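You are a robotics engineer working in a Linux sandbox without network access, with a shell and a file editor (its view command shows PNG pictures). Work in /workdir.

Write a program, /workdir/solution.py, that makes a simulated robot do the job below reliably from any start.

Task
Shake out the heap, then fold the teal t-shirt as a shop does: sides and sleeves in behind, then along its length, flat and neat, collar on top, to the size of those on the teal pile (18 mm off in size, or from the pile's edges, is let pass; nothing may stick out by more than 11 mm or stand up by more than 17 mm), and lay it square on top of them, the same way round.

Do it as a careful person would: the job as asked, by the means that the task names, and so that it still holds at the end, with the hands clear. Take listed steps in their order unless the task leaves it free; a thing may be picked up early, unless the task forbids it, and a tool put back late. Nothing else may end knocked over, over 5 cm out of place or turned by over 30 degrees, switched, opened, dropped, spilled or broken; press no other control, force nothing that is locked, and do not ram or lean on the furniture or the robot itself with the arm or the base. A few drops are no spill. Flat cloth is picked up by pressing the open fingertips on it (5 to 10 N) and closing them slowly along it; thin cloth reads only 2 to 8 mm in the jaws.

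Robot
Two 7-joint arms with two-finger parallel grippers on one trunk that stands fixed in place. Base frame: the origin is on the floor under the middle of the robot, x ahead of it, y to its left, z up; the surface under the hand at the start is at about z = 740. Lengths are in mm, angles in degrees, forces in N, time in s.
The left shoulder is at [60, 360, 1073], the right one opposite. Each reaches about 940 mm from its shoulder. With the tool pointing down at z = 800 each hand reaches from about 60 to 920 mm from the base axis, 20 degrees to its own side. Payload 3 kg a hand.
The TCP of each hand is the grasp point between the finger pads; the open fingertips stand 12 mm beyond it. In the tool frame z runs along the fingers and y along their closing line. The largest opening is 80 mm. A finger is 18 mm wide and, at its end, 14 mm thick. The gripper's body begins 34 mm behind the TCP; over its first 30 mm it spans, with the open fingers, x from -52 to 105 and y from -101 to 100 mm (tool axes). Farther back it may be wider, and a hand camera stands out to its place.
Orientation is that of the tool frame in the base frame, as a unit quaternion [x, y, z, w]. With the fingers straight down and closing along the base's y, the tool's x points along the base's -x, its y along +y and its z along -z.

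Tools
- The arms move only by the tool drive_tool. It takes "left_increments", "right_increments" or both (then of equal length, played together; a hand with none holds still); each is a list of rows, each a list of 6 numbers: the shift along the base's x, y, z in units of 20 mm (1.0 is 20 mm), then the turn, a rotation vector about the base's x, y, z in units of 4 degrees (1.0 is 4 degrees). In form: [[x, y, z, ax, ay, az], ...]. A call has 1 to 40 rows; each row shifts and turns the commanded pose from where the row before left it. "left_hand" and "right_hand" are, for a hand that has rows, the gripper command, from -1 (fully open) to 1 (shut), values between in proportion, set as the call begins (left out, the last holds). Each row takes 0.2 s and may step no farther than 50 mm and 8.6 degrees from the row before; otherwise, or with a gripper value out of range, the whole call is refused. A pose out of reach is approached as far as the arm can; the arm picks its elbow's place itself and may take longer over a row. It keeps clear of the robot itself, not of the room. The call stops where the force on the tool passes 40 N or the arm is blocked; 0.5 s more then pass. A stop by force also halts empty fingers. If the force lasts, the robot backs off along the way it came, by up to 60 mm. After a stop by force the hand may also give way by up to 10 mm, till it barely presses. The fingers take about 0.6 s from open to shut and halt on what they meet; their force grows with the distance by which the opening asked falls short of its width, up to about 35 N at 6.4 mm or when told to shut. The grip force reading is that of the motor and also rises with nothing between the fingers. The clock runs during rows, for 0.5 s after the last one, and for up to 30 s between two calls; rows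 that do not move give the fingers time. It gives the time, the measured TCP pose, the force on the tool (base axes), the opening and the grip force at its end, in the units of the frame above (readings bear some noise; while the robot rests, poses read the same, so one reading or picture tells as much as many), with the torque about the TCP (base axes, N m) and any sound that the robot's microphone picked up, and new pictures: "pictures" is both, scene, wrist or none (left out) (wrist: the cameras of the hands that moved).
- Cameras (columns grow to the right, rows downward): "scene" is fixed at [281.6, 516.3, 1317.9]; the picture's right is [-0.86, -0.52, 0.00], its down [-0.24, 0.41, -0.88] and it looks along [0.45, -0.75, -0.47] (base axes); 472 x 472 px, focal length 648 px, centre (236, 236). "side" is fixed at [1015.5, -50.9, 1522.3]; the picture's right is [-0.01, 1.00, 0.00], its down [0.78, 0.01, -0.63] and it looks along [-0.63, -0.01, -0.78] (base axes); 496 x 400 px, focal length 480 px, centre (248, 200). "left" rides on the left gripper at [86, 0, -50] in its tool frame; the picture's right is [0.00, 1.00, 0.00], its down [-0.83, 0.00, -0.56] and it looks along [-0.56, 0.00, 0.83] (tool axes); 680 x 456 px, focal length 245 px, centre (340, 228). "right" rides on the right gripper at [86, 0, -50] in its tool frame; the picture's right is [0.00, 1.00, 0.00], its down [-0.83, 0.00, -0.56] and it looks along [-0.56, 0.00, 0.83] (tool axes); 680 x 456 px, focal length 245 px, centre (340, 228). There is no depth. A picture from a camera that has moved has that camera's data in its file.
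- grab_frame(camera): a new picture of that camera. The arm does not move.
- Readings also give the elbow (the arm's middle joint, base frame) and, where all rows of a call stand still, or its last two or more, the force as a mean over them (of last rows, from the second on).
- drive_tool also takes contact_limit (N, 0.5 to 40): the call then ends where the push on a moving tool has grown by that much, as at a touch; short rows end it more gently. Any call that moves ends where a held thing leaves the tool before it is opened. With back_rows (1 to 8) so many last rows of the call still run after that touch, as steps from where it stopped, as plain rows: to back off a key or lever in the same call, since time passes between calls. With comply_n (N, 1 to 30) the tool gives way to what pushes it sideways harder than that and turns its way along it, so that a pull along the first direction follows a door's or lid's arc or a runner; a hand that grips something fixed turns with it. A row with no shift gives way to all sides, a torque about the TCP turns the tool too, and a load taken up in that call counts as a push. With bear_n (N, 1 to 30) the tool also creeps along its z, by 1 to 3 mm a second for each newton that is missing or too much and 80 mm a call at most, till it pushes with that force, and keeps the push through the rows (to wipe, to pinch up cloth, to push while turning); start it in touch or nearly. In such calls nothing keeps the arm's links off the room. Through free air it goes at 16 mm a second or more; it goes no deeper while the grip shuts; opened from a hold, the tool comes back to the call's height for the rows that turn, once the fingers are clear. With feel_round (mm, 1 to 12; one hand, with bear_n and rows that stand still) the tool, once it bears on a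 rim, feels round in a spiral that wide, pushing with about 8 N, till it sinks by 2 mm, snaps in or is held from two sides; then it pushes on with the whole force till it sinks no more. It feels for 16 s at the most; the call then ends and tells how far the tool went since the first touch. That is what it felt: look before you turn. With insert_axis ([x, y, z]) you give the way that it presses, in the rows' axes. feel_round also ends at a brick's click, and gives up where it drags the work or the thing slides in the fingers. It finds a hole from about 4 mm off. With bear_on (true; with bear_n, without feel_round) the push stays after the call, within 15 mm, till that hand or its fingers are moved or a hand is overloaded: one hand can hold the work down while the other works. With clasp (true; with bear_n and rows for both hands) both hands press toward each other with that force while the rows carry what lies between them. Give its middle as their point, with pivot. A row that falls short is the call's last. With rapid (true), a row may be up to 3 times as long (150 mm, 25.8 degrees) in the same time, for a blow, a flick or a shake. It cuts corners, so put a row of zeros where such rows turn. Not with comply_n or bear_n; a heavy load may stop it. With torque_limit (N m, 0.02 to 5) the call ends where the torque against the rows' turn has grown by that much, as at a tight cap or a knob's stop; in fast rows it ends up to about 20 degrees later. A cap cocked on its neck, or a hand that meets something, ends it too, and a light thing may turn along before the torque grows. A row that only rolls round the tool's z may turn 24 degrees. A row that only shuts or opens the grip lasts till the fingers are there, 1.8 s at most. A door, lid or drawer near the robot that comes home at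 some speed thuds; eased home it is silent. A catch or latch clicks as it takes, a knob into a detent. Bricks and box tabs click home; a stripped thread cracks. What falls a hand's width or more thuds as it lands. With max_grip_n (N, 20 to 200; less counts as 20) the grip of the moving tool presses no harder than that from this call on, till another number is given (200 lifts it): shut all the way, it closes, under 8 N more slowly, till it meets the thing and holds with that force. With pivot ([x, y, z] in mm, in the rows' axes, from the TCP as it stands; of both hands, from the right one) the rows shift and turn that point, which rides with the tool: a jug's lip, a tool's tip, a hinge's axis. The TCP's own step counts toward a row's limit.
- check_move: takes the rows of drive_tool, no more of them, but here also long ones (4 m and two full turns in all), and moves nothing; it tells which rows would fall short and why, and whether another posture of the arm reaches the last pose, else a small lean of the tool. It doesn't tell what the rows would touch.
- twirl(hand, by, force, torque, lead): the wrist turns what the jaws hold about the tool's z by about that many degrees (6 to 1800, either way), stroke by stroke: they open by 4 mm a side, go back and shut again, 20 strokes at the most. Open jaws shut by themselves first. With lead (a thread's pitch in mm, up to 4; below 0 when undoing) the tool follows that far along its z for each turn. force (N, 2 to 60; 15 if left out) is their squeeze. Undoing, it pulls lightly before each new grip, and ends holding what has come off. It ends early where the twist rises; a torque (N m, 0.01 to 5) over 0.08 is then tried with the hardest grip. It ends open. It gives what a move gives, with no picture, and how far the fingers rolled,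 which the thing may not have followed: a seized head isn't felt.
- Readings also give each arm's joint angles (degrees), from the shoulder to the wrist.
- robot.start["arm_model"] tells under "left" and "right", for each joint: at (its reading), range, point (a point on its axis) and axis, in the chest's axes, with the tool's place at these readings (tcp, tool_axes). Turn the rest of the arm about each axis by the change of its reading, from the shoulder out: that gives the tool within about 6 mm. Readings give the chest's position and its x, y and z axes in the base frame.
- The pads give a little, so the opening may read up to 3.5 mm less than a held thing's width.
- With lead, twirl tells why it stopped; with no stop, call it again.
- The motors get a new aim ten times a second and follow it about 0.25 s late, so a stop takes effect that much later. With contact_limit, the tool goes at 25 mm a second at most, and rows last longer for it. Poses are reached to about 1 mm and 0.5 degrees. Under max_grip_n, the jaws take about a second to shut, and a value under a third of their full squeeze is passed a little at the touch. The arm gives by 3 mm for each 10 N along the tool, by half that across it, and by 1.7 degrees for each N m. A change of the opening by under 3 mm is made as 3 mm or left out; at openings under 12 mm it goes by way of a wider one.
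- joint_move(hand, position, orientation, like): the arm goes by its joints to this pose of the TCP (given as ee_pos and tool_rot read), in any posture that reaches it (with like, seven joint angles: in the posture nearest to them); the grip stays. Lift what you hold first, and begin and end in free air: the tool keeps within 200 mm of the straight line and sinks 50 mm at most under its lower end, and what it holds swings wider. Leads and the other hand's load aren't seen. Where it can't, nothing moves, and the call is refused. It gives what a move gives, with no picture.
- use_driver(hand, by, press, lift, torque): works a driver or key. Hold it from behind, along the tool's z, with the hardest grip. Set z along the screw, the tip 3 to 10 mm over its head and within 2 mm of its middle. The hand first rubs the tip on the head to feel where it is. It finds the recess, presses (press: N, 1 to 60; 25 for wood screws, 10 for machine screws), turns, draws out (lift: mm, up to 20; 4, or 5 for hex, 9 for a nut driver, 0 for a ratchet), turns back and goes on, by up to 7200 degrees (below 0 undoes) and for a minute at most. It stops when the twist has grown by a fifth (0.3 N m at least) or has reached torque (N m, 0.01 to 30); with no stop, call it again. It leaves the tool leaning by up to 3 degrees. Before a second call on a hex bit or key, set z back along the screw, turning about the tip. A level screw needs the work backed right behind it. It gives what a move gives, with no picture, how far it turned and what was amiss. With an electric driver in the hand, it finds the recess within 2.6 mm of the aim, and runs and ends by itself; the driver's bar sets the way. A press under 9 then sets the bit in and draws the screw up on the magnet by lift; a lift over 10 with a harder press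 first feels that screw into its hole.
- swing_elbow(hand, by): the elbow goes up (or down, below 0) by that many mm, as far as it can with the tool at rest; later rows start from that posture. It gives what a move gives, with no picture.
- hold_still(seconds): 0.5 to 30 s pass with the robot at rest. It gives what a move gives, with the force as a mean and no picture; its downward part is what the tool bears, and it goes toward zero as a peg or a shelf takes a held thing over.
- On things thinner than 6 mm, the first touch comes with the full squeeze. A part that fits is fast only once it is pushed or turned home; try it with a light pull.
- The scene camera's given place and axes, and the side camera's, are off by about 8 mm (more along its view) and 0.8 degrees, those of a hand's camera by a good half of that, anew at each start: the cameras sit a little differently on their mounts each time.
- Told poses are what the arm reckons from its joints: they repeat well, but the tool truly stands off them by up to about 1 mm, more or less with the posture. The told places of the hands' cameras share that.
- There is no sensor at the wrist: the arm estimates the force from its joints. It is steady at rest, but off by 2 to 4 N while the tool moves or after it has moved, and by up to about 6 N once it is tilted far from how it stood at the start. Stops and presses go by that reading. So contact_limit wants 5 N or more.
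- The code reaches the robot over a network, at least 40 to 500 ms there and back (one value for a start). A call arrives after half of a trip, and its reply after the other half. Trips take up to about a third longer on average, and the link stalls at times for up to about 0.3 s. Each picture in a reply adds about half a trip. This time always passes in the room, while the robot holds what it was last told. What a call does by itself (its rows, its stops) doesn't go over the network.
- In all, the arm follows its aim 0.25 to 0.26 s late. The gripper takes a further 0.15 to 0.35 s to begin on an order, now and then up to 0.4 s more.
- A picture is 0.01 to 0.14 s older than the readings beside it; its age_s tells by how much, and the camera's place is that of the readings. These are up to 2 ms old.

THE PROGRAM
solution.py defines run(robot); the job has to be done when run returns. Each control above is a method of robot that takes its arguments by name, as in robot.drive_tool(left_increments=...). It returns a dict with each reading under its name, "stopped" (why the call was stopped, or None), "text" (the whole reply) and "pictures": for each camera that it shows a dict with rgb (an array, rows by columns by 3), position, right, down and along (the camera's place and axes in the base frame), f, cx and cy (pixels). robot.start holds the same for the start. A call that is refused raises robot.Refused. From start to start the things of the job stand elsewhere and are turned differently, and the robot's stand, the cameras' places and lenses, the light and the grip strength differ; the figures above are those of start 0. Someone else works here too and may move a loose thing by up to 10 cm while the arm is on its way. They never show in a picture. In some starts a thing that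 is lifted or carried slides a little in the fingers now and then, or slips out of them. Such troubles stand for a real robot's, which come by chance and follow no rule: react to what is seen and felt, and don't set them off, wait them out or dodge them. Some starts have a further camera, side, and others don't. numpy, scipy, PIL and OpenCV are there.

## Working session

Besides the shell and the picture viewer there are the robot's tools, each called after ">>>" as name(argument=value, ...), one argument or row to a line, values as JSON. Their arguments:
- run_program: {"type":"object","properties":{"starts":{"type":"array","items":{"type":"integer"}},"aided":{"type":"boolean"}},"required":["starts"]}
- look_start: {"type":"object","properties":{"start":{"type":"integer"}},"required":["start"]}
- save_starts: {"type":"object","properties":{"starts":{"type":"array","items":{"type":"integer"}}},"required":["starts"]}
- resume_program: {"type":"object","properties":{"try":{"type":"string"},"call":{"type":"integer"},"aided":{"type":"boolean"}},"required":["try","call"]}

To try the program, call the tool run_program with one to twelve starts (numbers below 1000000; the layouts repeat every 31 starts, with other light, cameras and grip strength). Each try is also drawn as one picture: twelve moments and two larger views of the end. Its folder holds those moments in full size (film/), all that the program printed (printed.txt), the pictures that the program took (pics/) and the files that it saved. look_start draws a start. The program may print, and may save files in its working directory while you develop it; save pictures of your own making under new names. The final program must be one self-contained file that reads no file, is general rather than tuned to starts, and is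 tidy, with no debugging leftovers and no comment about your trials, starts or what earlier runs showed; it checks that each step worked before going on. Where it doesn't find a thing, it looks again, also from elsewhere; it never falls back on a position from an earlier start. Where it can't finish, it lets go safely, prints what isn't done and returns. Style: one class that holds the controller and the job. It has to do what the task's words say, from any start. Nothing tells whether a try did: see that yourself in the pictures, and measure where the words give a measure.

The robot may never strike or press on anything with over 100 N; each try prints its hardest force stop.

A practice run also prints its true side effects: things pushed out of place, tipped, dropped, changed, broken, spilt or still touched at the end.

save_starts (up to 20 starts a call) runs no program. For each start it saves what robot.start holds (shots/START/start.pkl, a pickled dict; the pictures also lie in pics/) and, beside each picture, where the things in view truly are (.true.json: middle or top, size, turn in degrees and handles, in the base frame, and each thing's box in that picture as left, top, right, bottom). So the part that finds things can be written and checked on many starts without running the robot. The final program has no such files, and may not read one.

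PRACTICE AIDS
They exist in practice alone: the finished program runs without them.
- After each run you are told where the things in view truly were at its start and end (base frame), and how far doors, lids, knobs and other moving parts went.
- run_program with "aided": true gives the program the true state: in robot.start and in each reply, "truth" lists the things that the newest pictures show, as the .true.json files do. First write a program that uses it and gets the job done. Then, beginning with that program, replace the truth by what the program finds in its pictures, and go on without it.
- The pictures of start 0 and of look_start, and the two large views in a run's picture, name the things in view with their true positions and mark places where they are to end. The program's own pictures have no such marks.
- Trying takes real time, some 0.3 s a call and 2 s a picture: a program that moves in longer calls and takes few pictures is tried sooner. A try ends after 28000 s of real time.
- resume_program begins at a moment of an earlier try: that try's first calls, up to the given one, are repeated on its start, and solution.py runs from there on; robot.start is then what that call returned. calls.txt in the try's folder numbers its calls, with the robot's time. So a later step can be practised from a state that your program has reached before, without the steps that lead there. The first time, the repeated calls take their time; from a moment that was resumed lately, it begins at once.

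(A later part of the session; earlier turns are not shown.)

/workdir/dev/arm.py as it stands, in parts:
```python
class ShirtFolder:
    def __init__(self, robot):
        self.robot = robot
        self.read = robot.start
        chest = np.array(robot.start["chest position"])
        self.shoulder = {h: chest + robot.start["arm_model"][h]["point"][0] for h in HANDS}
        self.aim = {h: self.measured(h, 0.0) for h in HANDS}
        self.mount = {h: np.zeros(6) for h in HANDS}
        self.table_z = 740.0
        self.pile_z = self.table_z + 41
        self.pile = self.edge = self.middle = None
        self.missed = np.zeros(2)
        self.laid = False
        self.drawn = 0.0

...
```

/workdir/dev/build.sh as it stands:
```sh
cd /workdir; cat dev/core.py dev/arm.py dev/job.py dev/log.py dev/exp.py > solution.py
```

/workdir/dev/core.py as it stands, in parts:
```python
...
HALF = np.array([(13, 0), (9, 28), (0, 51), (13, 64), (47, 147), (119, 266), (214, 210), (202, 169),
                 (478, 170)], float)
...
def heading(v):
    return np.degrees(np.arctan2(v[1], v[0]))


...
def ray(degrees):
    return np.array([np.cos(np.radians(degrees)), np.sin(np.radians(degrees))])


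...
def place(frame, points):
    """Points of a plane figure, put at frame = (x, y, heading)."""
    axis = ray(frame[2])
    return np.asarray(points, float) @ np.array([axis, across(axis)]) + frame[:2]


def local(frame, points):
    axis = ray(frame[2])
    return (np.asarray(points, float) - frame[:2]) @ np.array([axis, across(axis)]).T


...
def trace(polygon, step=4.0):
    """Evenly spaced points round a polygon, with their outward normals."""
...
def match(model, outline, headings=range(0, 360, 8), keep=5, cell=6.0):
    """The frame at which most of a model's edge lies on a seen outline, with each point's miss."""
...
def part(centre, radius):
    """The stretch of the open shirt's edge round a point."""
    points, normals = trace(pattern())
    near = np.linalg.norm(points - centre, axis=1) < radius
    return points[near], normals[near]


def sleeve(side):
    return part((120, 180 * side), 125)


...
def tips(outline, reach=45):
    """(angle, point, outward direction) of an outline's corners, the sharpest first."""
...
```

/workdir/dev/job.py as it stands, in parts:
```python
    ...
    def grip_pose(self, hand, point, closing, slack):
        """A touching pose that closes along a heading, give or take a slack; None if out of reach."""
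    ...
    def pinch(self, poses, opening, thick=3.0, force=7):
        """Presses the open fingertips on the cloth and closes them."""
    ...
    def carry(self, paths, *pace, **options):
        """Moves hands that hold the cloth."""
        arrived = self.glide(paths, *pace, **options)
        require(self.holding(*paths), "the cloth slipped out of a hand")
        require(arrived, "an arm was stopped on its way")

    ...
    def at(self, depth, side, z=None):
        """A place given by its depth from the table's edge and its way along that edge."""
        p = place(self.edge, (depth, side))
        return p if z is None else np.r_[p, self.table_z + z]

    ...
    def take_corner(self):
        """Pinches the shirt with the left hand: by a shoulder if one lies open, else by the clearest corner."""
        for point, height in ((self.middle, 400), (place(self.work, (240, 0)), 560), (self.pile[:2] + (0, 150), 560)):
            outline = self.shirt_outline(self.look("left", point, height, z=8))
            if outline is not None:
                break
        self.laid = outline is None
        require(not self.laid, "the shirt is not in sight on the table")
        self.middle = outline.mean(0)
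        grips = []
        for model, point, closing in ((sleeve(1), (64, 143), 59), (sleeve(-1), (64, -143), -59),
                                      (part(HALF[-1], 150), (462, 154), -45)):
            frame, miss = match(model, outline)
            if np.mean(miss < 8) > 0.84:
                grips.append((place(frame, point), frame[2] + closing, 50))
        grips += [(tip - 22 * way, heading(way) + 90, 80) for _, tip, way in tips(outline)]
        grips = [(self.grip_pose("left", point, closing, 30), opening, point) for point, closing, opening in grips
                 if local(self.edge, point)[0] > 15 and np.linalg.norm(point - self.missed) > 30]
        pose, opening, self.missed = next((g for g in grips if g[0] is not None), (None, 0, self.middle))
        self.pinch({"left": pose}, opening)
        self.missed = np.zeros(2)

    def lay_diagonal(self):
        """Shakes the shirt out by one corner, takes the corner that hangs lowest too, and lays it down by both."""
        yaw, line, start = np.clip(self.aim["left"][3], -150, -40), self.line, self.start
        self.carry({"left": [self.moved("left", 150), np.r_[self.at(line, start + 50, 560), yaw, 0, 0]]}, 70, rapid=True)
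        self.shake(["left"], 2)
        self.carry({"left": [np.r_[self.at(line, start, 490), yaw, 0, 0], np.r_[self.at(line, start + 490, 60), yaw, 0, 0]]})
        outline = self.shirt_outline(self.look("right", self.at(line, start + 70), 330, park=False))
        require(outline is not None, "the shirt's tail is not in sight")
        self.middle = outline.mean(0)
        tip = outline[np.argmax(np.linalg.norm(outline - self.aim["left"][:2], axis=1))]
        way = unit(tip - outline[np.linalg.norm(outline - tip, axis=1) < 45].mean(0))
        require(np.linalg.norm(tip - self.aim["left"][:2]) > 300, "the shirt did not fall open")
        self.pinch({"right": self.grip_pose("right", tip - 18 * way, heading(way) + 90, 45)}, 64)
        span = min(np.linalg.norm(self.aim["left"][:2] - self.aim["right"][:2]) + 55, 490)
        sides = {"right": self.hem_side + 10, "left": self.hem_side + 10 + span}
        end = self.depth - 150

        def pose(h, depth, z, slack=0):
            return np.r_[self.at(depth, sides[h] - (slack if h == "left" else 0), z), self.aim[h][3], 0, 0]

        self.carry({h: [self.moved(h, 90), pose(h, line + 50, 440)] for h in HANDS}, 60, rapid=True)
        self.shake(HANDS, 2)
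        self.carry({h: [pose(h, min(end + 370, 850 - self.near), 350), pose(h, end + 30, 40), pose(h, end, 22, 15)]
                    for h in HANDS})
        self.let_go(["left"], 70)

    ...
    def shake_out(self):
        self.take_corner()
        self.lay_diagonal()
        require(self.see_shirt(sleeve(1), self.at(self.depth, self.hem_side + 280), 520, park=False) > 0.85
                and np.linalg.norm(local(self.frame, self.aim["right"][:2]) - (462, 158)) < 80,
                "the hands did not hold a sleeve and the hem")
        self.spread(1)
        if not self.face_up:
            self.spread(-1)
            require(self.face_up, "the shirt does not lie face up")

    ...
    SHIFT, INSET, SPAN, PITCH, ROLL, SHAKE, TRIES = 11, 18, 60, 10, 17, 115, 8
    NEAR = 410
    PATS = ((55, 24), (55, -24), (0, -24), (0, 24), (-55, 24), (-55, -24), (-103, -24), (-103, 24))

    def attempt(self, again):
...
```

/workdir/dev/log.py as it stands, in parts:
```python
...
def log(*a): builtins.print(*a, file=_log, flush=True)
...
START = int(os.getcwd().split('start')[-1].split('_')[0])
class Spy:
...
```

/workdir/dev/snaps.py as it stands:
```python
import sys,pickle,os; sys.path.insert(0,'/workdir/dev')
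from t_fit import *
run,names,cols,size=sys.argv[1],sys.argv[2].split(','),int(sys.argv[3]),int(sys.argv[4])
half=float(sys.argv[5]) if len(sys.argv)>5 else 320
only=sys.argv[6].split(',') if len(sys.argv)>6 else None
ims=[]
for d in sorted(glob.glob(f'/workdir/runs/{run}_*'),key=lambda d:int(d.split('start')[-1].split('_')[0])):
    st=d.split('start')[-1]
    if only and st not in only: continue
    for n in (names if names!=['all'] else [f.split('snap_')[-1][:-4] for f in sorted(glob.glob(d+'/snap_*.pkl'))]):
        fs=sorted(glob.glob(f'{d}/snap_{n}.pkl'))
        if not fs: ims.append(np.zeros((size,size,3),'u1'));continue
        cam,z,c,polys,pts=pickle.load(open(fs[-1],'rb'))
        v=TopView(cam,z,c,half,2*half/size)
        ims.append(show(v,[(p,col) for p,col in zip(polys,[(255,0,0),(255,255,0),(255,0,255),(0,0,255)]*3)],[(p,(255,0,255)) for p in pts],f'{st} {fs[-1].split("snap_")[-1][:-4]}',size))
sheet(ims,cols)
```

```bash
cd /workdir; for d in runs/036_*; do grep '^CASE\|     !\|refused' $d/log.txt | cut -c1-170 | sed 's/out of reach, approached as far as the arm can: //; s/(1 is at the shoulder)//'; done
```

```text
CASE 10 (300, 525, -174, 3) 410 strip [509, 448] 225/78 [-47, 42, 48, 165, -6, -33, -12] ok
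     ! left hand row 12 (row 12: joint 5, 6 at its end ; short by 8.0 mm and 4.0 degrees)
     ! left hand row 1 (row 1: joint 5, 6 at its end ; short by 6.0 mm and 3.0 degrees)
     ! left hand row 4 (row 4: joint 5, 6 at its end ; short by 13.0 mm and 6.0 degrees)
     ! left hand row 1 (row 1: joint 5, 6 at its end ; short by 11.0 mm and 4.0 degrees)
     ! left hand row 1 (row 1: joint 5, 6 at its end ; short by 29.0 mm and 0.0 degrees)
     ! left hand row 2 (row 2: joint 5, 6 at its end ; short by 25.0 mm and 1.0 degrees)
CASE 3 (340, 576, -276, 0) 372 strip [471, 348] 225/78 [63, 17, -26, 151, 142, 31, -106] an arm was stopped on its way
CASE r (350, 634, -351, 8) 410 strip [509, 348] 225/78 [63, 20, -29, 147, 133, 34, -99] ok
CASE r (300, 501, -163, 0) 410 strip [509, 453] 225/78 [-44, 40, 43, 165, -15, -33, -5] ok
CASE r (500, 677, -167, -6) 410 strip [613, 460]  the strip lies out of reach
CASE r (250, 444, -313, -3) 410 strip [509, 348] 225/78 [62, 20, -28, 147, 135, 34, -101] ok
CASE 4 (348, 524, -158, 1) 410 strip [509, 460] 225/78 [-42, 38, 39, 164, -20, -32, 0] ok
CASE 17 (450, 679, -209, 0) 410 strip [563, 407] 225/78 [-24, 39, 26, 150, -42, -31, 27] ok
CASE 10 (300, 525, -174, 3) 392 strip [491, 448] 225/78 [-86, 73, 59, 154, -132, 27, 78] ok
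CASE r (300, 556, -243, -4) 410 strip [509, 380] 225/78 [61, 19, -31, 150, 132, 34, -102] ok
     ! right hand row 10 (row 10: the arm would meet the other arm; short by 23.0 mm and 0.0 degrees)
     ! right hand row 4 (row 4: the arm would meet the other arm; short by 12.0 mm and 0.0 degrees)
     ! left hand row 1 (row 1: the arm would meet the other arm; short by 30.0 mm and 0.0 degrees)
CASE r (450, 696, -172, 9) 410 strip [563, 460]  a hand did not get to the cloth
CASE r (350, 549, -320, -8) 410 strip [509, 348] 225/78 [63, 20, -29, 147, 134, 34, -99] ok
CASE 11 (402, 680, -226, 10) 410 strip [515, 408] 225/100 [35, 25, -18, 160, -26, -33, 44] ok
CASE 3 (340, 576, -276, 0) 392 strip [491, 348] 225/78 [68, 20, -32, 149, 138, 34, -101] ok
CASE r (400, 607, -275, 6) 410 strip [513, 352] 225/78 [61, 20, -28, 147, 134, 34, -100] ok
CASE r (400, 631, -186, -7) 410 strip [513, 443] 225/78 [-43, 40, 44, 164, -12, -32, -6] ok
CASE r (450, 665, -304, 3) 410 strip [563, 348] 225/78 [-18, 42, 29, 148, -35, -32, 26] ok
     ! left hand row 4 (row 4: the arm can't take that pose from this posture; short by 5.0 mm and 0.0 degrees)
CASE r (250, 457, -234, 9) 410 strip [509, 398] 225/100 [38, 25, -17, 161, -23, -33, 43] ok
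CASE 5 (455, 644, -280, -10) 410 strip [568, 354] 225/78 [-18, 42, 28, 147, -38, -33, 29] ok
CASE 18 (348, 572, -134, -1) 410 strip [509, 484] 250/78 [-64, 52, 52, 166, -9, -32, -30] ok
CASE 15 (360, 582, -354, 0) 372 strip [473, 348] 225/78 [-60, 65, 60, 149, -148, 24, 116] ok
CASE r (450, 736, -250, -7) 410 strip [563, 379] 225/78 [-21, 40, 27, 150, -38, -33, 27] ok
CASE r (500, 727, -148, -1) 410 strip [613, 470]  the strip lies out of reach
     ! right hand row 9 (row 9: the arm would meet the other arm; short by 17.0 mm and 0.0 degrees)
     ! right hand row 2 (row 2: the arm would meet the other arm; short by 12.0 mm and 0.0 degrees)
     ! left hand row 1 (row 1: the arm would meet the other arm; short by 30.0 mm and 0.0 degrees)
CASE r (500, 761, -201, -7) 410 strip [613, 428]  a hand did not get to the cloth
CASE 12 (450, 612, -330, 0) 410 strip [563, 348] 225/78 [-19, 42, 29, 148, -35, -32, 26] ok
CASE 4 (348, 524, -158, 1) 372 strip [471, 460] 225/78 [-13, 25, 11, 166, -42, -32, 30] ok
CASE r (300, 535, -382, 5) 410 strip [509, 348] 225/78 [63, 20, -29, 147, 134, 34, -99] ok
CASE r (400, 651, -177, -6) 410 strip [513, 450] 225/78 [-42, 39, 40, 163, -19, -32, 0] ok
CASE r (450, 667, -388, -4) 410 strip [563, 348] 225/78 [-19, 42, 29, 148, -36, -32, 27] ok
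CASE r (500, 764, -184, 1) 410 strip [613, 434]  the strip lies out of reach
CASE 6 (398, 566, -384, -8) 410 strip [511, 348] 225/78 [62, 20, -29, 147, 134, 35, -100] ok
CASE 19 (402, 592, -371, 9) 410 strip [515, 348] 225/78 [62, 21, -29, 146, 133, 34, -98] ok
CASE 15 (360, 582, -354, 0) 392 strip [491, 348] 225/78 [69, 20, -33, 149, 138, 34, -101] ok
CASE r (250, 494, -180, 2) 410 strip [509, 440] 225/78 [-49, 46, 52, 165, 0, -33, -19] ok
     ! left hand row 1 (row 1: the arm would meet the other arm; short by 23.0 mm and 0.0 degrees)
CASE r (250, 490, -383, 3) 410 strip [509, 348] 225/78 [62, 20, -29, 147, 134, 34, -100] ok
CASE r (300, 515, -276, 3) 410 strip [509, 348] 225/78 [62, 20, -29, 147, 134, 34, -100] ok
CASE 1 (245, 476, -321, 0) 410 strip [509, 348] 225/78 [63, 20, -29, 147, 133, 34, -99] ok
CASE 14 (450, 605, -341, 1) 410 strip [563, 348] 225/78 [-20, 42, 30, 148, -34, -32, 26] ok
     ! left hand row 12 (row 12: joint 5, 6 at its end ; short by 6.0 mm and 5.0 degrees)
     ! left hand row 1 (row 1: joint 5, 6 at its end ; short by 5.0 mm and 2.0 degrees)
     ! left hand row 4 (row 4: joint 5, 6 at its end ; short by 9.0 mm and 4.0 degrees)
     ! left hand row 1 (row 1: joint 5, 6 at its end ; short by 13.0 mm and 5.0 degrees)
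     ! left hand row 1 (row 1: joint 5, 6 at its end ; short by 29.0 mm and 0.0 degrees)
     ! left hand row 2 (row 2: joint 5, 6 at its end ; short by 25.0 mm and 1.0 degrees)
CASE 8 (295, 545, -282, 0) 372 strip [471, 348] 225/78 [64, 17, -26, 151, 142, 31, -106] an arm was stopped on its way
CASE r (250, 474, -353, -1) 410 strip [509, 348] 225/78 [63, 20, -30, 147, 134, 35, -100] ok
CASE r (300, 573, -153, 0) 410 strip [509, 463] 225/78 [-41, 37, 38, 164, -22, -33, 1] ok
CASE r (450, 707, -213, -1) 410 strip [563, 405] 225/78 [-22, 38, 24, 150, -43, -32, 29] ok
CASE 8 (295, 545, -282, 0) 410 strip [509, 348] 225/78 [68, 21, -34, 147, 135, 35, -98] ok
     ! left hand row 5 (row 5: the arm would meet the other arm; short by 17.0 mm and 1.0 degrees)
CASE 1 (245, 476, -321, 0) 372 strip [471, 348] 225/78 [61, 17, -24, 151, 143, 30, -108] ok
CASE 18 (348, 572, -134, -1) 372 strip [471, 484] 225/78 [-14, 24, 5, 163, -59, -28, 42] ok
CASE r (450, 624, -247, 0) 410 strip [563, 369] 225/78 [-20, 40, 27, 149, -38, -32, 28] ok
CASE r (350, 619, -150, 3) 410 strip [509, 472] 225/78 [-41, 36, 36, 165, -25, -32, 3] ok
CASE r (400, 640, -163, 4) 410 strip [513, 460] 225/78 [-41, 37, 37, 164, -24, -32, 3] ok
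CASE 0 (450, 652, -269, 8) 410 strip [563, 361] 225/78 [-19, 41, 28, 148, -37, -32, 28] ok
CASE 13 (500, 605, -313, -8) 410 strip [613, 348] 225/78 [-30, 49, 38, 140, -38, -22, 23] ok
CASE 4 (348, 524, -158, 1) 392 strip [491, 460] 225/78 [-85, 69, 58, 154, -132, 24, 80] ok
CASE r (350, 584, -300, 5) 410 strip [509, 348] 225/78 [66, 21, -33, 147, 135, 36, -99] ok
CASE r (450, 716, -338, -8) 410 strip [563, 348] 225/78 [-19, 42, 30, 148, -35, -32, 25] ok
CASE r (300, 520, -361, 2) 410 strip [509, 348] 225/78 [62, 20, -29, 147, 135, 34, -100] ok
CASE 2 (450, 648, -283, 9) 410 strip [563, 349] 225/78 [-19, 42, 30, 148, -34, -32, 26] ok
CASE 15 (360, 582, -354, 0) 410 strip [509, 348] 225/78 [63, 20, -29, 147, 134, 34, -99] ok
CASE 8 (295, 545, -282, 0) 392 strip [491, 348] 225/78 [70, 20, -34, 149, 137, 34, -100] ok
CASE r (300, 494, -319, 5) 410 strip [509, 348] 225/78 [62, 20, -29, 147, 134, 34, -100] ok
CASE r (500, 702, -388, 2) 410 strip [613, 348] 225/78 [-31, 50, 39, 140, -37, -22, 21] ok
     ! left hand row 4 (row 4: the arm can't take that pose from this posture; short by 7.0 mm and 0.0 degrees)
CASE r (350, 624, -219, 6) 410 strip [509, 408] 225/100 [38, 25, -20, 161, -25, -32, 44] ok
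CASE 9 (402, 633, -215, -1) 410 strip [515, 403] 225/100 [42, 26, -23, 160, -29, -33, 48] ok
CASE 1 (245, 476, -321, 0) 392 strip [491, 348] 225/78 [68, 20, -33, 149, 137, 34, -100] ok
CASE 18 (348, 572, -134, -1) 392 strip [491, 484] 225/78 [-73, 50, 56, 148, -149, 8, 112] ok
     ! right hand row 9 (row 9: the arm would meet the other arm; short by 9.0 mm and 0.0 degrees)
     ! right hand row 2 (row 2: the arm would meet the other arm; short by 5.0 mm and 0.0 degrees)
     ! left hand row 1 (row 1: the arm would meet the other arm; short by 29.0 mm and 0.0 degrees)
CASE r (500, 677, -216, 7) 410 strip [613, 413]  a hand did not get to the cloth
CASE r (500, 699, -182, -5) 410 strip [613, 443]  the strip lies out of reach
CASE r (350, 563, -268, -2) 410 strip [509, 352] 225/78 [62, 20, -29, 147, 134, 34, -100] ok
CASE 3 (340, 576, -276, 0) 410 strip [509, 348] 225/78 [62, 20, -29, 147, 134, 34, -100] ok
CASE 16 (450, 621, -215, 0) 410 strip [563, 401] 225/78 [-24, 39, 26, 150, -43, -32, 28] ok
CASE 10 (300, 525, -174, 3) 372 strip [471, 448] 225/78 [-84, 68, 59, 156, -129, 27, 80] ok
     ! right hand row 10 (row 10: the arm would meet the other arm; short by 12.0 mm and 0.0 degrees)
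     ! right hand row 1 (row 1: the arm would meet the other arm; short by 10.0 mm and 0.0 degrees)
     ! left hand row 1 (row 1: the arm would meet the other arm; short by 30.0 mm and 0.0 degrees)
CASE r (250, 478, -125, 9) 410 strip [509, 507]  a hand did not get to the cloth
CASE r (300, 570, -313, -5) 410 strip [509, 348] 225/78 [62, 20, -29, 147, 134, 34, -100] ok
CASE r (300, 535, -336, 9) 410 strip [509, 348] 225/78 [62, 20, -29, 147, 135, 34, -100] ok
```

```bash
cd /workdir && python3 - <<'EOF'
s=open('dev/job.py').read()
old=s[s.index('        grips = []\n        for model, point, closing in'):s.index('    def lay_diagonal')]
new='''        grips = []
        for side in (1, -1):
            frame, miss = match(sleeve(side), outline)
            if np.mean(miss < 8) > 0.84:
                grips.append((place(frame, (64, 143 * side)), frame[2] + 59 * side, 50))
        if self.last_corner is not None:
            points, normals = trace(outline, 12.0)
            i = np.argmin(abs(np.linalg.norm(points - self.last_corner, axis=1) - 110)
                          + 999 * (normals @ ray(self.edge[2]) < 0.2))
            grips.append((points[i] - 18 * normals[i], heading(normals[i]) + 90, 50))
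        shoulders = len(grips)
        frame, miss = match(part(HALF[-1], 150), outline)
        if np.mean(miss < 8) > 0.84:
            grips.append((place(frame, (462, 154)), frame[2] - 45, 50))
        grips += [(tip - 22 * way, heading(way) + 90, 80) for _, tip, way in tips(outline)]
        self.last_corner = None
        for rank, (point, closing, opening) in enumerate(grips):
            pose = self.grip_pose("left", point, closing, 30)
            if pose is not None and local(self.edge, point)[0] > 15 and np.linalg.norm(point - self.missed) > 30:
                break
        self.missed = point
        self.pinch({"left": pose}, opening)
        self.missed = np.zeros(2)
        return rank >= shoulders

'''
s=s.replace(old,new)
s=s.replace('''np.r_[self.at(line, start + 50, 560), yaw, 0, 0]]}, 70, rapid=True)''','''np.r_[self.at(line, start - 20, 575), yaw, 0, 0]]}, 70, rapid=True)''')
s=s.replace('''        self.carry({"left": [np.r_[self.at(line, start, 490), yaw, 0, 0], np.r_[self.at(line, start + 490, 60), yaw, 0, 0]]})
''','''        self.carry({"left": np.r_[self.at(line, start + 500, 60), yaw, 0, 0]})
''')
s=s.replace('''self.grip_pose("right", tip - 18 * way, heading(way) + 90, 45)}, 64)''','''self.grip_pose("right", tip - self.TAIL[0] * way, heading(way) + self.TAIL[1], 45)}, self.TAIL[2])''')
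s=s.replace('''        self.take_corner()
        self.lay_diagonal()
''','''        by_corner = self.take_corner()
        self.lay_diagonal()
        self.last_corner = self.aim["left"][:2] if by_corner else None
''').replace('''        self.spread(1)
        if not self.face_up''','''        self.last_corner = None
        self.spread(1)
        if not self.face_up''')
s=s.replace('    NEAR = 410\n','    NEAR = 410\n    TAIL = (18, 90, 40)\n')
open('dev/job.py','w').write(s)
s=open('dev/arm.py').read()
s=s.replace('self.pile = self.edge = self.middle = None','self.pile = self.edge = self.middle = self.last_corner = None')
open('dev/arm.py','w').write(s)
EOF
cp dev/exp.py dev/exp_036.py
cat > dev/exp.py <<'EOF'
class Done(Exception): pass
class Shake(Dev):
    def spread(a, side): raise Done
    def lay_diagonal(a):
        try: super().lay_diagonal()
        finally:
            if a.TAIL[0] > 40: a.TAIL = (18, 90, 40)
def run(robot):
    a = Shake(Spy(robot)); a.TRIES = 4
    a.TAIL = [(18, 90, 40), (18, 90, 40), (14, 0, 44), (45, 90, 80)][START // 31 % 4]
    log('TAIL', a.TAIL)
    try: a.run()
    except Done: log('DONE')
EOF
sh dev/build.sh; cat dev/dry.py | head -60
```

```text
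"""Dry run with a fake robot and scripted cloth, to catch plain errors."""
import sys,os,pickle,inspect,numpy as np,cv2
from scipy.spatial.transform import Rotation as R
sys.path.insert(0,'/workdir')
n=int(sys.argv[1]) if len(sys.argv)>1 else 0
os.makedirs(f'/tmp/dry_start{n}',exist_ok=True); os.chdir(f'/tmp/dry_start{n}'); open('log.txt','w')
import solution as S
class Fake:
    class Refused(Exception): pass
    def __init__(s):
        s.start=pickle.load(open('/workdir/shots/0/start.pkl','rb')); s.r=dict(s.start); s.t=0
        s.w={h:80 for h in S.HANDS}
        rng=np.random.default_rng(0)
        s.base=np.clip(np.array([205,160,105])*(1+0.5*cv2.GaussianBlur(rng.normal(size=(1600,1600)),(0,0),3)[...,None]),0,255).astype('u1')
        s.base[:,:450]=(120,120,125)
        s.set('heap')
    def set(s,k):
        right=False; frame=(660,-90,88) if right else (660,390,-88)
        im=s.base.copy(); px=lambda p:np.round(np.asarray(p)+[0,800]).astype('i4')
        f=np.array(frame,float); pile=np.array([664,-259,5.])
        def draw(f,poly,pr):
            cv2.fillPoly(im,[px(S.place(f,poly))],(60,130,135))
            if pr is not None: cv2.circle(im,tuple(int(a) for a in px(S.place(f,pr))),50,(225,220,215),-1)
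        draw(pile,S.box(220,198),(-38,0))
        if k=='heap': draw(np.array([666,30,0.]),[(-90,-60),(60,-90),(100,40),(0,80),(-60,140)],None)
        if k=='line': draw(np.array([600,40,90.]),[(0,0),(100,-50),(450,0),(100,60)],None)
        if k=='diag': draw(np.array([700,-60,120.] if right else [779,262,216.]),np.vstack([S.HALF,[(119,-266),(47,-147),(0,-51)]]),(164,0))
        if k=='flat': draw(f,S.pattern(),(164,0))
        if k=='one': draw(f-[95,5,2],(S.pattern(None,99) if right else S.pattern(99)),(164,0))
        if k=='two': draw(f-[95,5,2],S.pattern(99,99),(164,0))
        if k=='packet': draw(np.array([600,270,86.] if right else [580,200,91.]),S.box(230,205),(-40,0))
        if k=='done': draw(pile,S.box(230,205),(-40,0))
        s.im=im
    def pic(s,h):
        Rm=R.from_quat(s.r[h+'_tool_rot']); c=dict(position=np.array(s.r[h+'_ee_pos'])+Rm.apply([86,0,-50]),right=Rm.apply([0,1,0]),down=Rm.apply(S.unit([-.83,0,-.56])),along=Rm.apply(S.unit([-.56,0,.83])),f=245,cx=340,cy=228,age_s=0.05)
        u,v=np.meshgrid(np.arange(680),np.arange(456)); d=S.sight_lines(c,np.c_[u.ravel(),v.ravel()])
        p=c['position']+d*((750-c['position'][2])/np.minimum(d[:,2],-1e-3))[:,None]
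        c['rgb']=cv2.remap(s.im,p[:,0].reshape(456,680).astype('f4'),(p[:,1]+800).reshape(456,680).astype('f4'),1); return c
    def drive_tool(s,**k):
        r=s.r=dict(s.r); names=[f.function for f in inspect.stack()]; pics={}; rows=0
        lens={len(k[h+'_increments']) for h in S.HANDS if h+'_increments' in k}; assert len(lens)==1 and 1<=max(lens)<=40,lens
        for h in S.HANDS:
            if h+'_increments' not in k: assert h+'_hand' not in k,'grip without rows'; continue
            for row in k[h+'_increments']:
                m=3 if k.get('rapid') else 1
                assert np.linalg.norm(row[:3])*20<=50*m and np.linalg.norm(row[3:])*4<=8.6*m,row
                r[h+'_ee_pos']=list(np.array(r[h+'_ee_pos'])+20*np.array(row[:3])); r[h+'_tool_rot']=list((R.from_rotvec(4*np.array(row[3:]),degrees=True)*R.from_quat(r[h+'_tool_rot'])).as_quat())
                if r[h+'_ee_pos'][2]<749: print('LOW',names[2:6],r[h+'_ee_pos'])
            if h+'_hand' in k: r[h+'_width']=max(40*(1-k[h+'_hand']),3.0)
        s.t+=0.2*max(lens)+0.8
        for fn,st in (('lay_diagonal','diag'),('spread','flat'),('fold_near_side','one'),('fold_far_side','two'),('fold_onto_pile','done')):
            if 'let_go' in names and fn in names: s.set(st)
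        if 'shake' in names and 'lay_diagonal' in names and ('right_increments' not in k or 'left_increments' not in k): s.set('line')
        if k.get('pictures','none')!='none': pics={h:s.pic(h) for h in S.HANDS if h+'_increments' in k}
        r.update(pictures=pics,stopped=None,text='',time_s=round(s.t,1)); return r
    def grab_frame(s,camera): return dict(s.r,pictures={camera:s.pic(camera)})
    def joint_move(s,hand,position,orientation,like):
        s.r=dict(s.r); s.r[hand+'_ee_pos']=position; s.r[hand+'_tool_rot']=orientation; s.r['text']=''; return s.r
    def check_move(s,**k): return dict(text='fine')
    def hold_still(s,seconds): return dict(s.r,pictures={})
```

>>> run_program(
  starts=[0,31,62,93,2,33,64,95,6,37,68,99],
  aided=true,
)

```text
start 0: the program ran to its end; ended at 58 s after 22 calls; force stops 0; side effects: class shirt is still touched; picture: runs/037_start0/film.png
truly, at the start (base frame, mm): teal t-shirt middle [666.0, 7.0, 770.0], its own corners (two of the hem, then the upper outer ends) [[593.0, 38.0, 742.0], [651.0, -20.0, 745.0], [642.0, -76.0, 741.0], [625.0, 103.0, 741.0]], the middle of its top edge [761.0, -32.0, 749.0], 18% lying open; folded teal t-shirt middle [652.0, -269.0, 771.0], turned -82.0 degrees; folded teal t-shirt middle [664.0, -259.0, 750.0], turned -85.0 degrees
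truly, at the end (base frame, mm): teal t-shirt middle [623.0, 171.0, 747.0], its own corners (two of the hem, then the upper outer ends) [[676.0, 124.0, 742.0], [488.0, -103.0, 751.0], [849.0, 37.0, 747.0], [510.0, 376.0, 746.0]], the middle of its top edge [762.0, 312.0, 742.0], 69% lying open; folded teal t-shirt middle [664.0, -259.0, 750.0], turned -85.0 degrees; folded teal t-shirt middle [652.0, -269.0, 771.0], turned -82.0 degrees

start 31: the program ran to its end; ended at 52 s after 22 calls; force stops 0; side effects: class shirt is still touched; picture: runs/037_start31/film.png
truly, at the start (base frame, mm): teal t-shirt middle [666.0, 7.0, 770.0], its own corners (two of the hem, then the upper outer ends) [[593.0, 39.0, 742.0], [651.0, -20.0, 745.0], [642.0, -76.0, 741.0], [625.0, 103.0, 741.0]], the middle of its top edge [761.0, -32.0, 749.0], 18% lying open; folded teal t-shirt middle [653.0, -269.0, 771.0], turned -82.0 degrees; folded teal t-shirt middle [664.0, -259.0, 750.0], turned -85.0 degrees
truly, at the end (base frame, mm): teal t-shirt middle [613.0, 173.0, 747.0], its own corners (two of the hem, then the upper outer ends) [[685.0, 142.0, 742.0], [504.0, -109.0, 751.0], [833.0, 38.0, 746.0], [514.0, 363.0, 749.0]], the middle of its top edge [755.0, 311.0, 742.0], 67% lying open; folded teal t-shirt middle [664.0, -259.0, 750.0], turned -85.0 degrees; folded teal t-shirt middle [653.0, -269.0, 771.0], turned -82.0 degrees

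start 62: the program ran to its end; ended at 49 s after 22 calls; force stops 0; side effects: class shirt is still touched; picture: runs/037_start62/film.png
truly, at the start (base frame, mm): teal t-shirt middle [666.0, 7.0, 770.0], its own corners (two of the hem, then the upper outer ends) [[593.0, 39.0, 742.0], [651.0, -20.0, 745.0], [642.0, -76.0, 741.0], [625.0, 103.0, 741.0]], the middle of its top edge [761.0, -32.0, 749.0], 18% lying open; folded teal t-shirt middle [653.0, -269.0, 771.0], turned -82.0 degrees; folded teal t-shirt middle [664.0, -259.0, 750.0], turned -85.0 degrees
truly, at the end (base frame, mm): teal t-shirt middle [609.0, 167.0, 746.0], its own corners (two of the hem, then the upper outer ends) [[672.0, 132.0, 742.0], [492.0, -96.0, 757.0], [835.0, 43.0, 749.0], [510.0, 366.0, 747.0]], the middle of its top edge [748.0, 310.0, 742.0], 68% lying open; folded teal t-shirt middle [664.0, -259.0, 750.0], turned -85.0 degrees; folded teal t-shirt middle [653.0, -269.0, 771.0], turned -82.0 degrees

start 93: the program ran to its end; ended at 155 s after 65 calls; force stops 1, the hardest at 40 N; side effects: class shirt is still touched; picture: runs/037_start93/film.png
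truly, at the start (base frame, mm): teal t-shirt middle [666.0, 7.0, 770.0], its own corners (two of the hem, then the upper outer ends) [[593.0, 39.0, 742.0], [651.0, -20.0, 745.0], [642.0, -76.0, 741.0], [625.0, 103.0, 741.0]], the middle of its top edge [761.0, -32.0, 749.0], 18% lying open; folded teal t-shirt middle [653.0, -269.0, 771.0], turned -82.0 degrees; folded teal t-shirt middle [664.0, -259.0, 750.0], turned -85.0 degrees
truly, at the end (base frame, mm): teal t-shirt middle [617.0, 158.0, 747.0], its own corners (two of the hem, then the upper outer ends) [[504.0, -116.0, 761.0], [739.0, 109.0, 746.0], [476.0, 396.0, 750.0], [815.0, 40.0, 755.0]], the middle of its top edge [724.0, 307.0, 742.0], 58% lying open; folded teal t-shirt middle [664.0, -259.0, 750.0], turned -85.0 degrees; folded teal t-shirt middle [653.0, -269.0, 771.0], turned -82.0 degrees
Setback: the hands did not hold a sleeve and the hem.
Setback: the hands did not hold a sleeve and the hem.

start 2: the program ran to its end; ended at 53 s after 22 calls; force stops 0; side effects: class shirt is still touched; picture: runs/037_start2/film.png
truly, at the start (base frame, mm): teal t-shirt middle [666.0, 5.0, 770.0], its own corners (two of the hem, then the upper outer ends) [[601.0, 53.0, 742.0], [645.0, -17.0, 745.0], [622.0, -70.0, 741.0], [648.0, 109.0, 741.0]], the middle of its top edge [748.0, -54.0, 749.0], 18% lying open; folded teal t-shirt middle [648.0, -283.0, 771.0], turned -81.0 degrees; folded teal t-shirt middle [660.0, -271.0, 750.0], turned -83.0 degrees
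truly, at the end (base frame, mm): teal t-shirt middle [611.0, 165.0, 747.0], its own corners (two of the hem, then the upper outer ends) [[665.0, 144.0, 742.0], [486.0, -120.0, 753.0], [837.0, 37.0, 750.0], [508.0, 354.0, 747.0]], the middle of its top edge [753.0, 307.0, 742.0], 68% lying open; folded teal t-shirt middle [660.0, -271.0, 750.0], turned -83.0 degrees; folded teal t-shirt middle [648.0, -283.0, 771.0], turned -81.0 degrees

start 33: the program ran to its end; ended at 215 s after 85 calls; force stops 0; side effects: class shirt is still touched; picture: runs/037_start33/film.png
truly, at the start (base frame, mm): teal t-shirt middle [666.0, 5.0, 770.0], its own corners (two of the hem, then the upper outer ends) [[601.0, 53.0, 742.0], [645.0, -17.0, 745.0], [622.0, -70.0, 741.0], [648.0, 109.0, 741.0]], the middle of its top edge [748.0, -54.0, 749.0], 18% lying open; folded teal t-shirt middle [648.0, -283.0, 771.0], turned -81.0 degrees; folded teal t-shirt middle [660.0, -271.0, 750.0], turned -83.0 degrees
truly, at the end (base frame, mm): teal t-shirt middle [578.0, 131.0, 746.0], its own corners (two of the hem, then the upper outer ends) [[547.0, 380.0, 741.0], [646.0, 245.0, 754.0], [516.0, -128.0, 741.0], [812.0, 188.0, 746.0]], the middle of its top edge [645.0, -45.0, 742.0], 62% lying open; folded teal t-shirt middle [660.0, -271.0, 750.0], turned -83.0 degrees; folded teal t-shirt middle [648.0, -283.0, 771.0], turned -81.0 degrees
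Setback: the hands did not hold a sleeve and the hem.
Setback: the hands did not hold a sleeve and the hem.
Setback: the hands did not hold a sleeve and the hem.
Setback: the hands did not hold a sleeve and the hem.
Not done: the shirt does not lie folded on the pile.

start 64: the program ran to its end; ended at 55 s after 23 calls; force stops 1, the hardest at 40 N; side effects: class shirt is still touched; picture: runs/037_start64/film.png
truly, at the start (base frame, mm): teal t-shirt middle [666.0, 5.0, 770.0], its own corners (two of the hem, then the upper outer ends) [[601.0, 53.0, 742.0], [645.0, -17.0, 745.0], [622.0, -70.0, 741.0], [648.0, 109.0, 741.0]], the middle of its top edge [748.0, -54.0, 749.0], 18% lying open; folded teal t-shirt middle [648.0, -283.0, 771.0], turned -81.0 degrees; folded teal t-shirt middle [660.0, -271.0, 750.0], turned -83.0 degrees
truly, at the end (base frame, mm): teal t-shirt middle [612.0, 159.0, 747.0], its own corners (two of the hem, then the upper outer ends) [[668.0, 139.0, 742.0], [498.0, -105.0, 747.0], [837.0, 29.0, 748.0], [511.0, 353.0, 751.0]], the middle of its top edge [757.0, 301.0, 742.0], 69% lying open; folded teal t-shirt middle [660.0, -271.0, 750.0], turned -83.0 degrees; folded teal t-shirt middle [648.0, -283.0, 771.0], turned -81.0 degrees

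start 95: the program ran to its end; ended at 55 s after 23 calls; force stops 1, the hardest at 40 N; side effects: class shirt is still touched; picture: runs/037_start95/film.png
truly, at the start (base frame, mm): teal t-shirt middle [666.0, 5.0, 770.0], its own corners (two of the hem, then the upper outer ends) [[601.0, 53.0, 742.0], [645.0, -17.0, 745.0], [622.0, -70.0, 741.0], [648.0, 109.0, 741.0]], the middle of its top edge [748.0, -54.0, 749.0], 18% lying open; folded teal t-shirt middle [648.0, -283.0, 771.0], turned -81.0 degrees; folded teal t-shirt middle [660.0, -271.0, 750.0], turned -83.0 degrees
truly, at the end (base frame, mm): teal t-shirt middle [602.0, 131.0, 747.0], its own corners (two of the hem, then the upper outer ends) [[662.0, 104.0, 741.0], [469.0, -114.0, 758.0], [821.0, 0.0, 749.0], [505.0, 346.0, 745.0]], the middle of its top edge [742.0, 267.0, 742.0], 65% lying open; folded teal t-shirt middle [660.0, -271.0, 750.0], turned -83.0 degrees; folded teal t-shirt middle [648.0, -283.0, 771.0], turned -81.0 degrees

start 6: the program ran to its end; ended at 151 s after 66 calls; force stops 0; side effects: class shirt is still touched; picture: runs/037_start6/film.png
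truly, at the start (base frame, mm): teal t-shirt middle [644.0, -69.0, 770.0], its own corners (two of the hem, then the upper outer ends) [[572.0, -35.0, 742.0], [628.0, -95.0, 745.0], [617.0, -151.0, 741.0], [606.0, 29.0, 741.0]], the middle of its top edge [737.0, -112.0, 749.0], 18% lying open; folded teal t-shirt middle [586.0, -384.0, 771.0], turned -98.0 degrees; folded teal t-shirt middle [596.0, -388.0, 750.0], turned -101.0 degrees
truly, at the end (base frame, mm): teal t-shirt middle [558.0, 124.0, 748.0], its own corners (two of the hem, then the upper outer ends) [[453.0, -146.0, 749.0], [605.0, 19.0, 760.0], [466.0, 364.0, 774.0], [786.0, 20.0, 741.0]], the middle of its top edge [668.0, 280.0, 742.0], 60% lying open; folded teal t-shirt middle [596.0, -388.0, 750.0], turned -101.0 degrees; folded teal t-shirt middle [586.0, -384.0, 771.0], turned -98.0 degrees
Setback: the hands did not hold a sleeve and the hem.
Setback: the hands did not hold a sleeve and the hem.

start 37: the program ran to its end; ended at 52 s after 22 calls; force stops 0; side effects: class shirt is still touched; picture: runs/037_start37/film.png
truly, at the start (base frame, mm): teal t-shirt middle [644.0, -69.0, 770.0], its own corners (two of the hem, then the upper outer ends) [[572.0, -35.0, 742.0], [628.0, -95.0, 745.0], [617.0, -151.0, 741.0], [606.0, 29.0, 741.0]], the middle of its top edge [737.0, -112.0, 749.0], 18% lying open; folded teal t-shirt middle [586.0, -384.0, 771.0], turned -98.0 degrees; folded teal t-shirt middle [596.0, -388.0, 750.0], turned -101.0 degrees
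truly, at the end (base frame, mm): teal t-shirt middle [566.0, 144.0, 746.0], its own corners (two of the hem, then the upper outer ends) [[644.0, 114.0, 741.0], [450.0, -144.0, 755.0], [785.0, 11.0, 749.0], [464.0, 344.0, 741.0]], the middle of its top edge [709.0, 284.0, 742.0], 66% lying open; folded teal t-shirt middle [596.0, -388.0, 750.0], turned -101.0 degrees; folded teal t-shirt middle [586.0, -384.0, 771.0], turned -98.0 degrees

start 68: the program ran to its end; ended at 58 s after 22 calls; force stops 0; side effects: class shirt is still touched; picture: runs/037_start68/film.png
truly, at the start (base frame, mm): teal t-shirt middle [644.0, -69.0, 770.0], its own corners (two of the hem, then the upper outer ends) [[572.0, -34.0, 742.0], [628.0, -95.0, 745.0], [617.0, -151.0, 741.0], [606.0, 29.0, 741.0]], the middle of its top edge [737.0, -111.0, 749.0], 18% lying open; folded teal t-shirt middle [587.0, -383.0, 771.0], turned -98.0 degrees; folded teal t-shirt middle [596.0, -388.0, 750.0], turned -101.0 degrees
truly, at the end (base frame, mm): teal t-shirt middle [572.0, 140.0, 746.0], its own corners (two of the hem, then the upper outer ends) [[645.0, 112.0, 742.0], [451.0, -122.0, 748.0], [791.0, 7.0, 749.0], [465.0, 337.0, 747.0]], the middle of its top edge [713.0, 280.0, 742.0], 67% lying open; folded teal t-shirt middle [596.0, -388.0, 750.0], turned -101.0 degrees; folded teal t-shirt middle [587.0, -383.0, 771.0], turned -98.0 degrees

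start 99: the program ran to its end; ended at 154 s after 64 calls; force stops 0; side effects: class shirt is still touched; picture: runs/037_start99/film.png
truly, at the start (base frame, mm): teal t-shirt middle [644.0, -69.0, 770.0], its own corners (two of the hem, then the upper outer ends) [[572.0, -35.0, 742.0], [628.0, -95.0, 745.0], [617.0, -151.0, 741.0], [606.0, 29.0, 741.0]], the middle of its top edge [737.0, -112.0, 749.0], 18% lying open; folded teal t-shirt middle [586.0, -384.0, 771.0], turned -98.0 degrees; folded teal t-shirt middle [596.0, -388.0, 750.0], turned -101.0 degrees
truly, at the end (base frame, mm): teal t-shirt middle [561.0, 132.0, 747.0], its own corners (two of the hem, then the upper outer ends) [[455.0, -144.0, 754.0], [669.0, 64.0, 759.0], [461.0, 359.0, 777.0], [772.0, 28.0, 743.0]], the middle of its top edge [661.0, 287.0, 742.0], 60% lying open; folded teal t-shirt middle [596.0, -388.0, 750.0], turned -101.0 degrees; folded teal t-shirt middle [586.0, -384.0, 771.0], turned -98.0 degrees
Setback: the hands did not hold a sleeve and the hem.
Setback: the hands did not hold a sleeve and the hem.
```

```bash
cd /workdir; for d in runs/037_*; do echo $d $(grep '^TAIL\|^fit\|^DONE\|PRINT\|     !' $d/log.txt | cut -c1-90); done; python3 dev/tails.py 037 look/lay_diagonal right 6 270 230; cp /tmp/m.png /tmp/t.png; python3 dev/snaps.py 037 all 8 230 340
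```

```text
runs/037_start0 TAIL (18, 90, 40) fit diag 1.0 [783, 314, 217] True DONE
runs/037_start2 TAIL (18, 90, 40) fit diag 1.0 [769, 311, 218] True DONE
runs/037_start31 TAIL (18, 90, 40) fit diag 1.0 [769, 316, 216] True DONE
runs/037_start33 TAIL (18, 90, 40) fit diag 1.0 [716, 211, 210] True PRINT Setback: the hands did not hold a sleeve and the hem. fit diag 0.75 [537, 96, 33] False PRINT Setback: the hands did not hold a sleeve and the hem. fit diag 0.62 [536, 46, 28] False PRINT Setback: the hands did not hold a sleeve and the hem. fit diag 0.66 [497, 106, 28] True PRINT Setback: the hands did not hold a sleeve and the hem. PRINT Not done: the shirt does not lie folded on the pile.
runs/037_start37 TAIL (18, 90, 40) fit diag 1.0 [720, 283, 217] True DONE
runs/037_start6 TAIL (18, 90, 40) fit diag 0.61 [460, -44, 22] True PRINT Setback: the hands did not hold a sleeve and the hem. fit diag 0.82 [464, 66, 29] True PRINT Setback: the hands did not hold a sleeve and the hem. fit diag 1.0 [680, 284, 226] False DONE
runs/037_start62 TAIL (14, 0, 44) fit diag 1.0 [762, 318, 219] True DONE
runs/037_start64 TAIL (14, 0, 44) ! stopped in row 1 (left hand): the force on the tool passed its limit at 40 N (the r fit diag 1.0 [768, 305, 218] True DONE
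runs/037_start68 TAIL (14, 0, 44) fit diag 1.0 [725, 283, 217] True DONE
runs/037_start93 TAIL (45, 90, 80) ! stopped in row 1 (left hand): the force on the tool passed its limit at 40 N (the r fit diag 0.56 [507, -31, 25] True PRINT Setback: the hands did not hold a sleeve and the hem. fit diag 0.85 [645, 385, 232] True PRINT Setback: the hands did not hold a sleeve and the hem. fit diag 1.0 [745, 309, 221] False DONE
runs/037_start95 TAIL (45, 90, 80) ! stopped in row 1 (left hand): the force on the tool passed its limit at 40 N (the r fit diag 1.0 [757, 271, 217] True DONE
runs/037_start99 TAIL (45, 90, 80) fit diag 0.61 [468, -31, 24] False PRINT Setback: the hands did not hold a sleeve and the hem. fit diag 0.78 [600, 342, 235] True PRINT Setback: the hands did not hold a sleeve and the hem. fit diag 1.0 [681, 292, 225] False DONE
```

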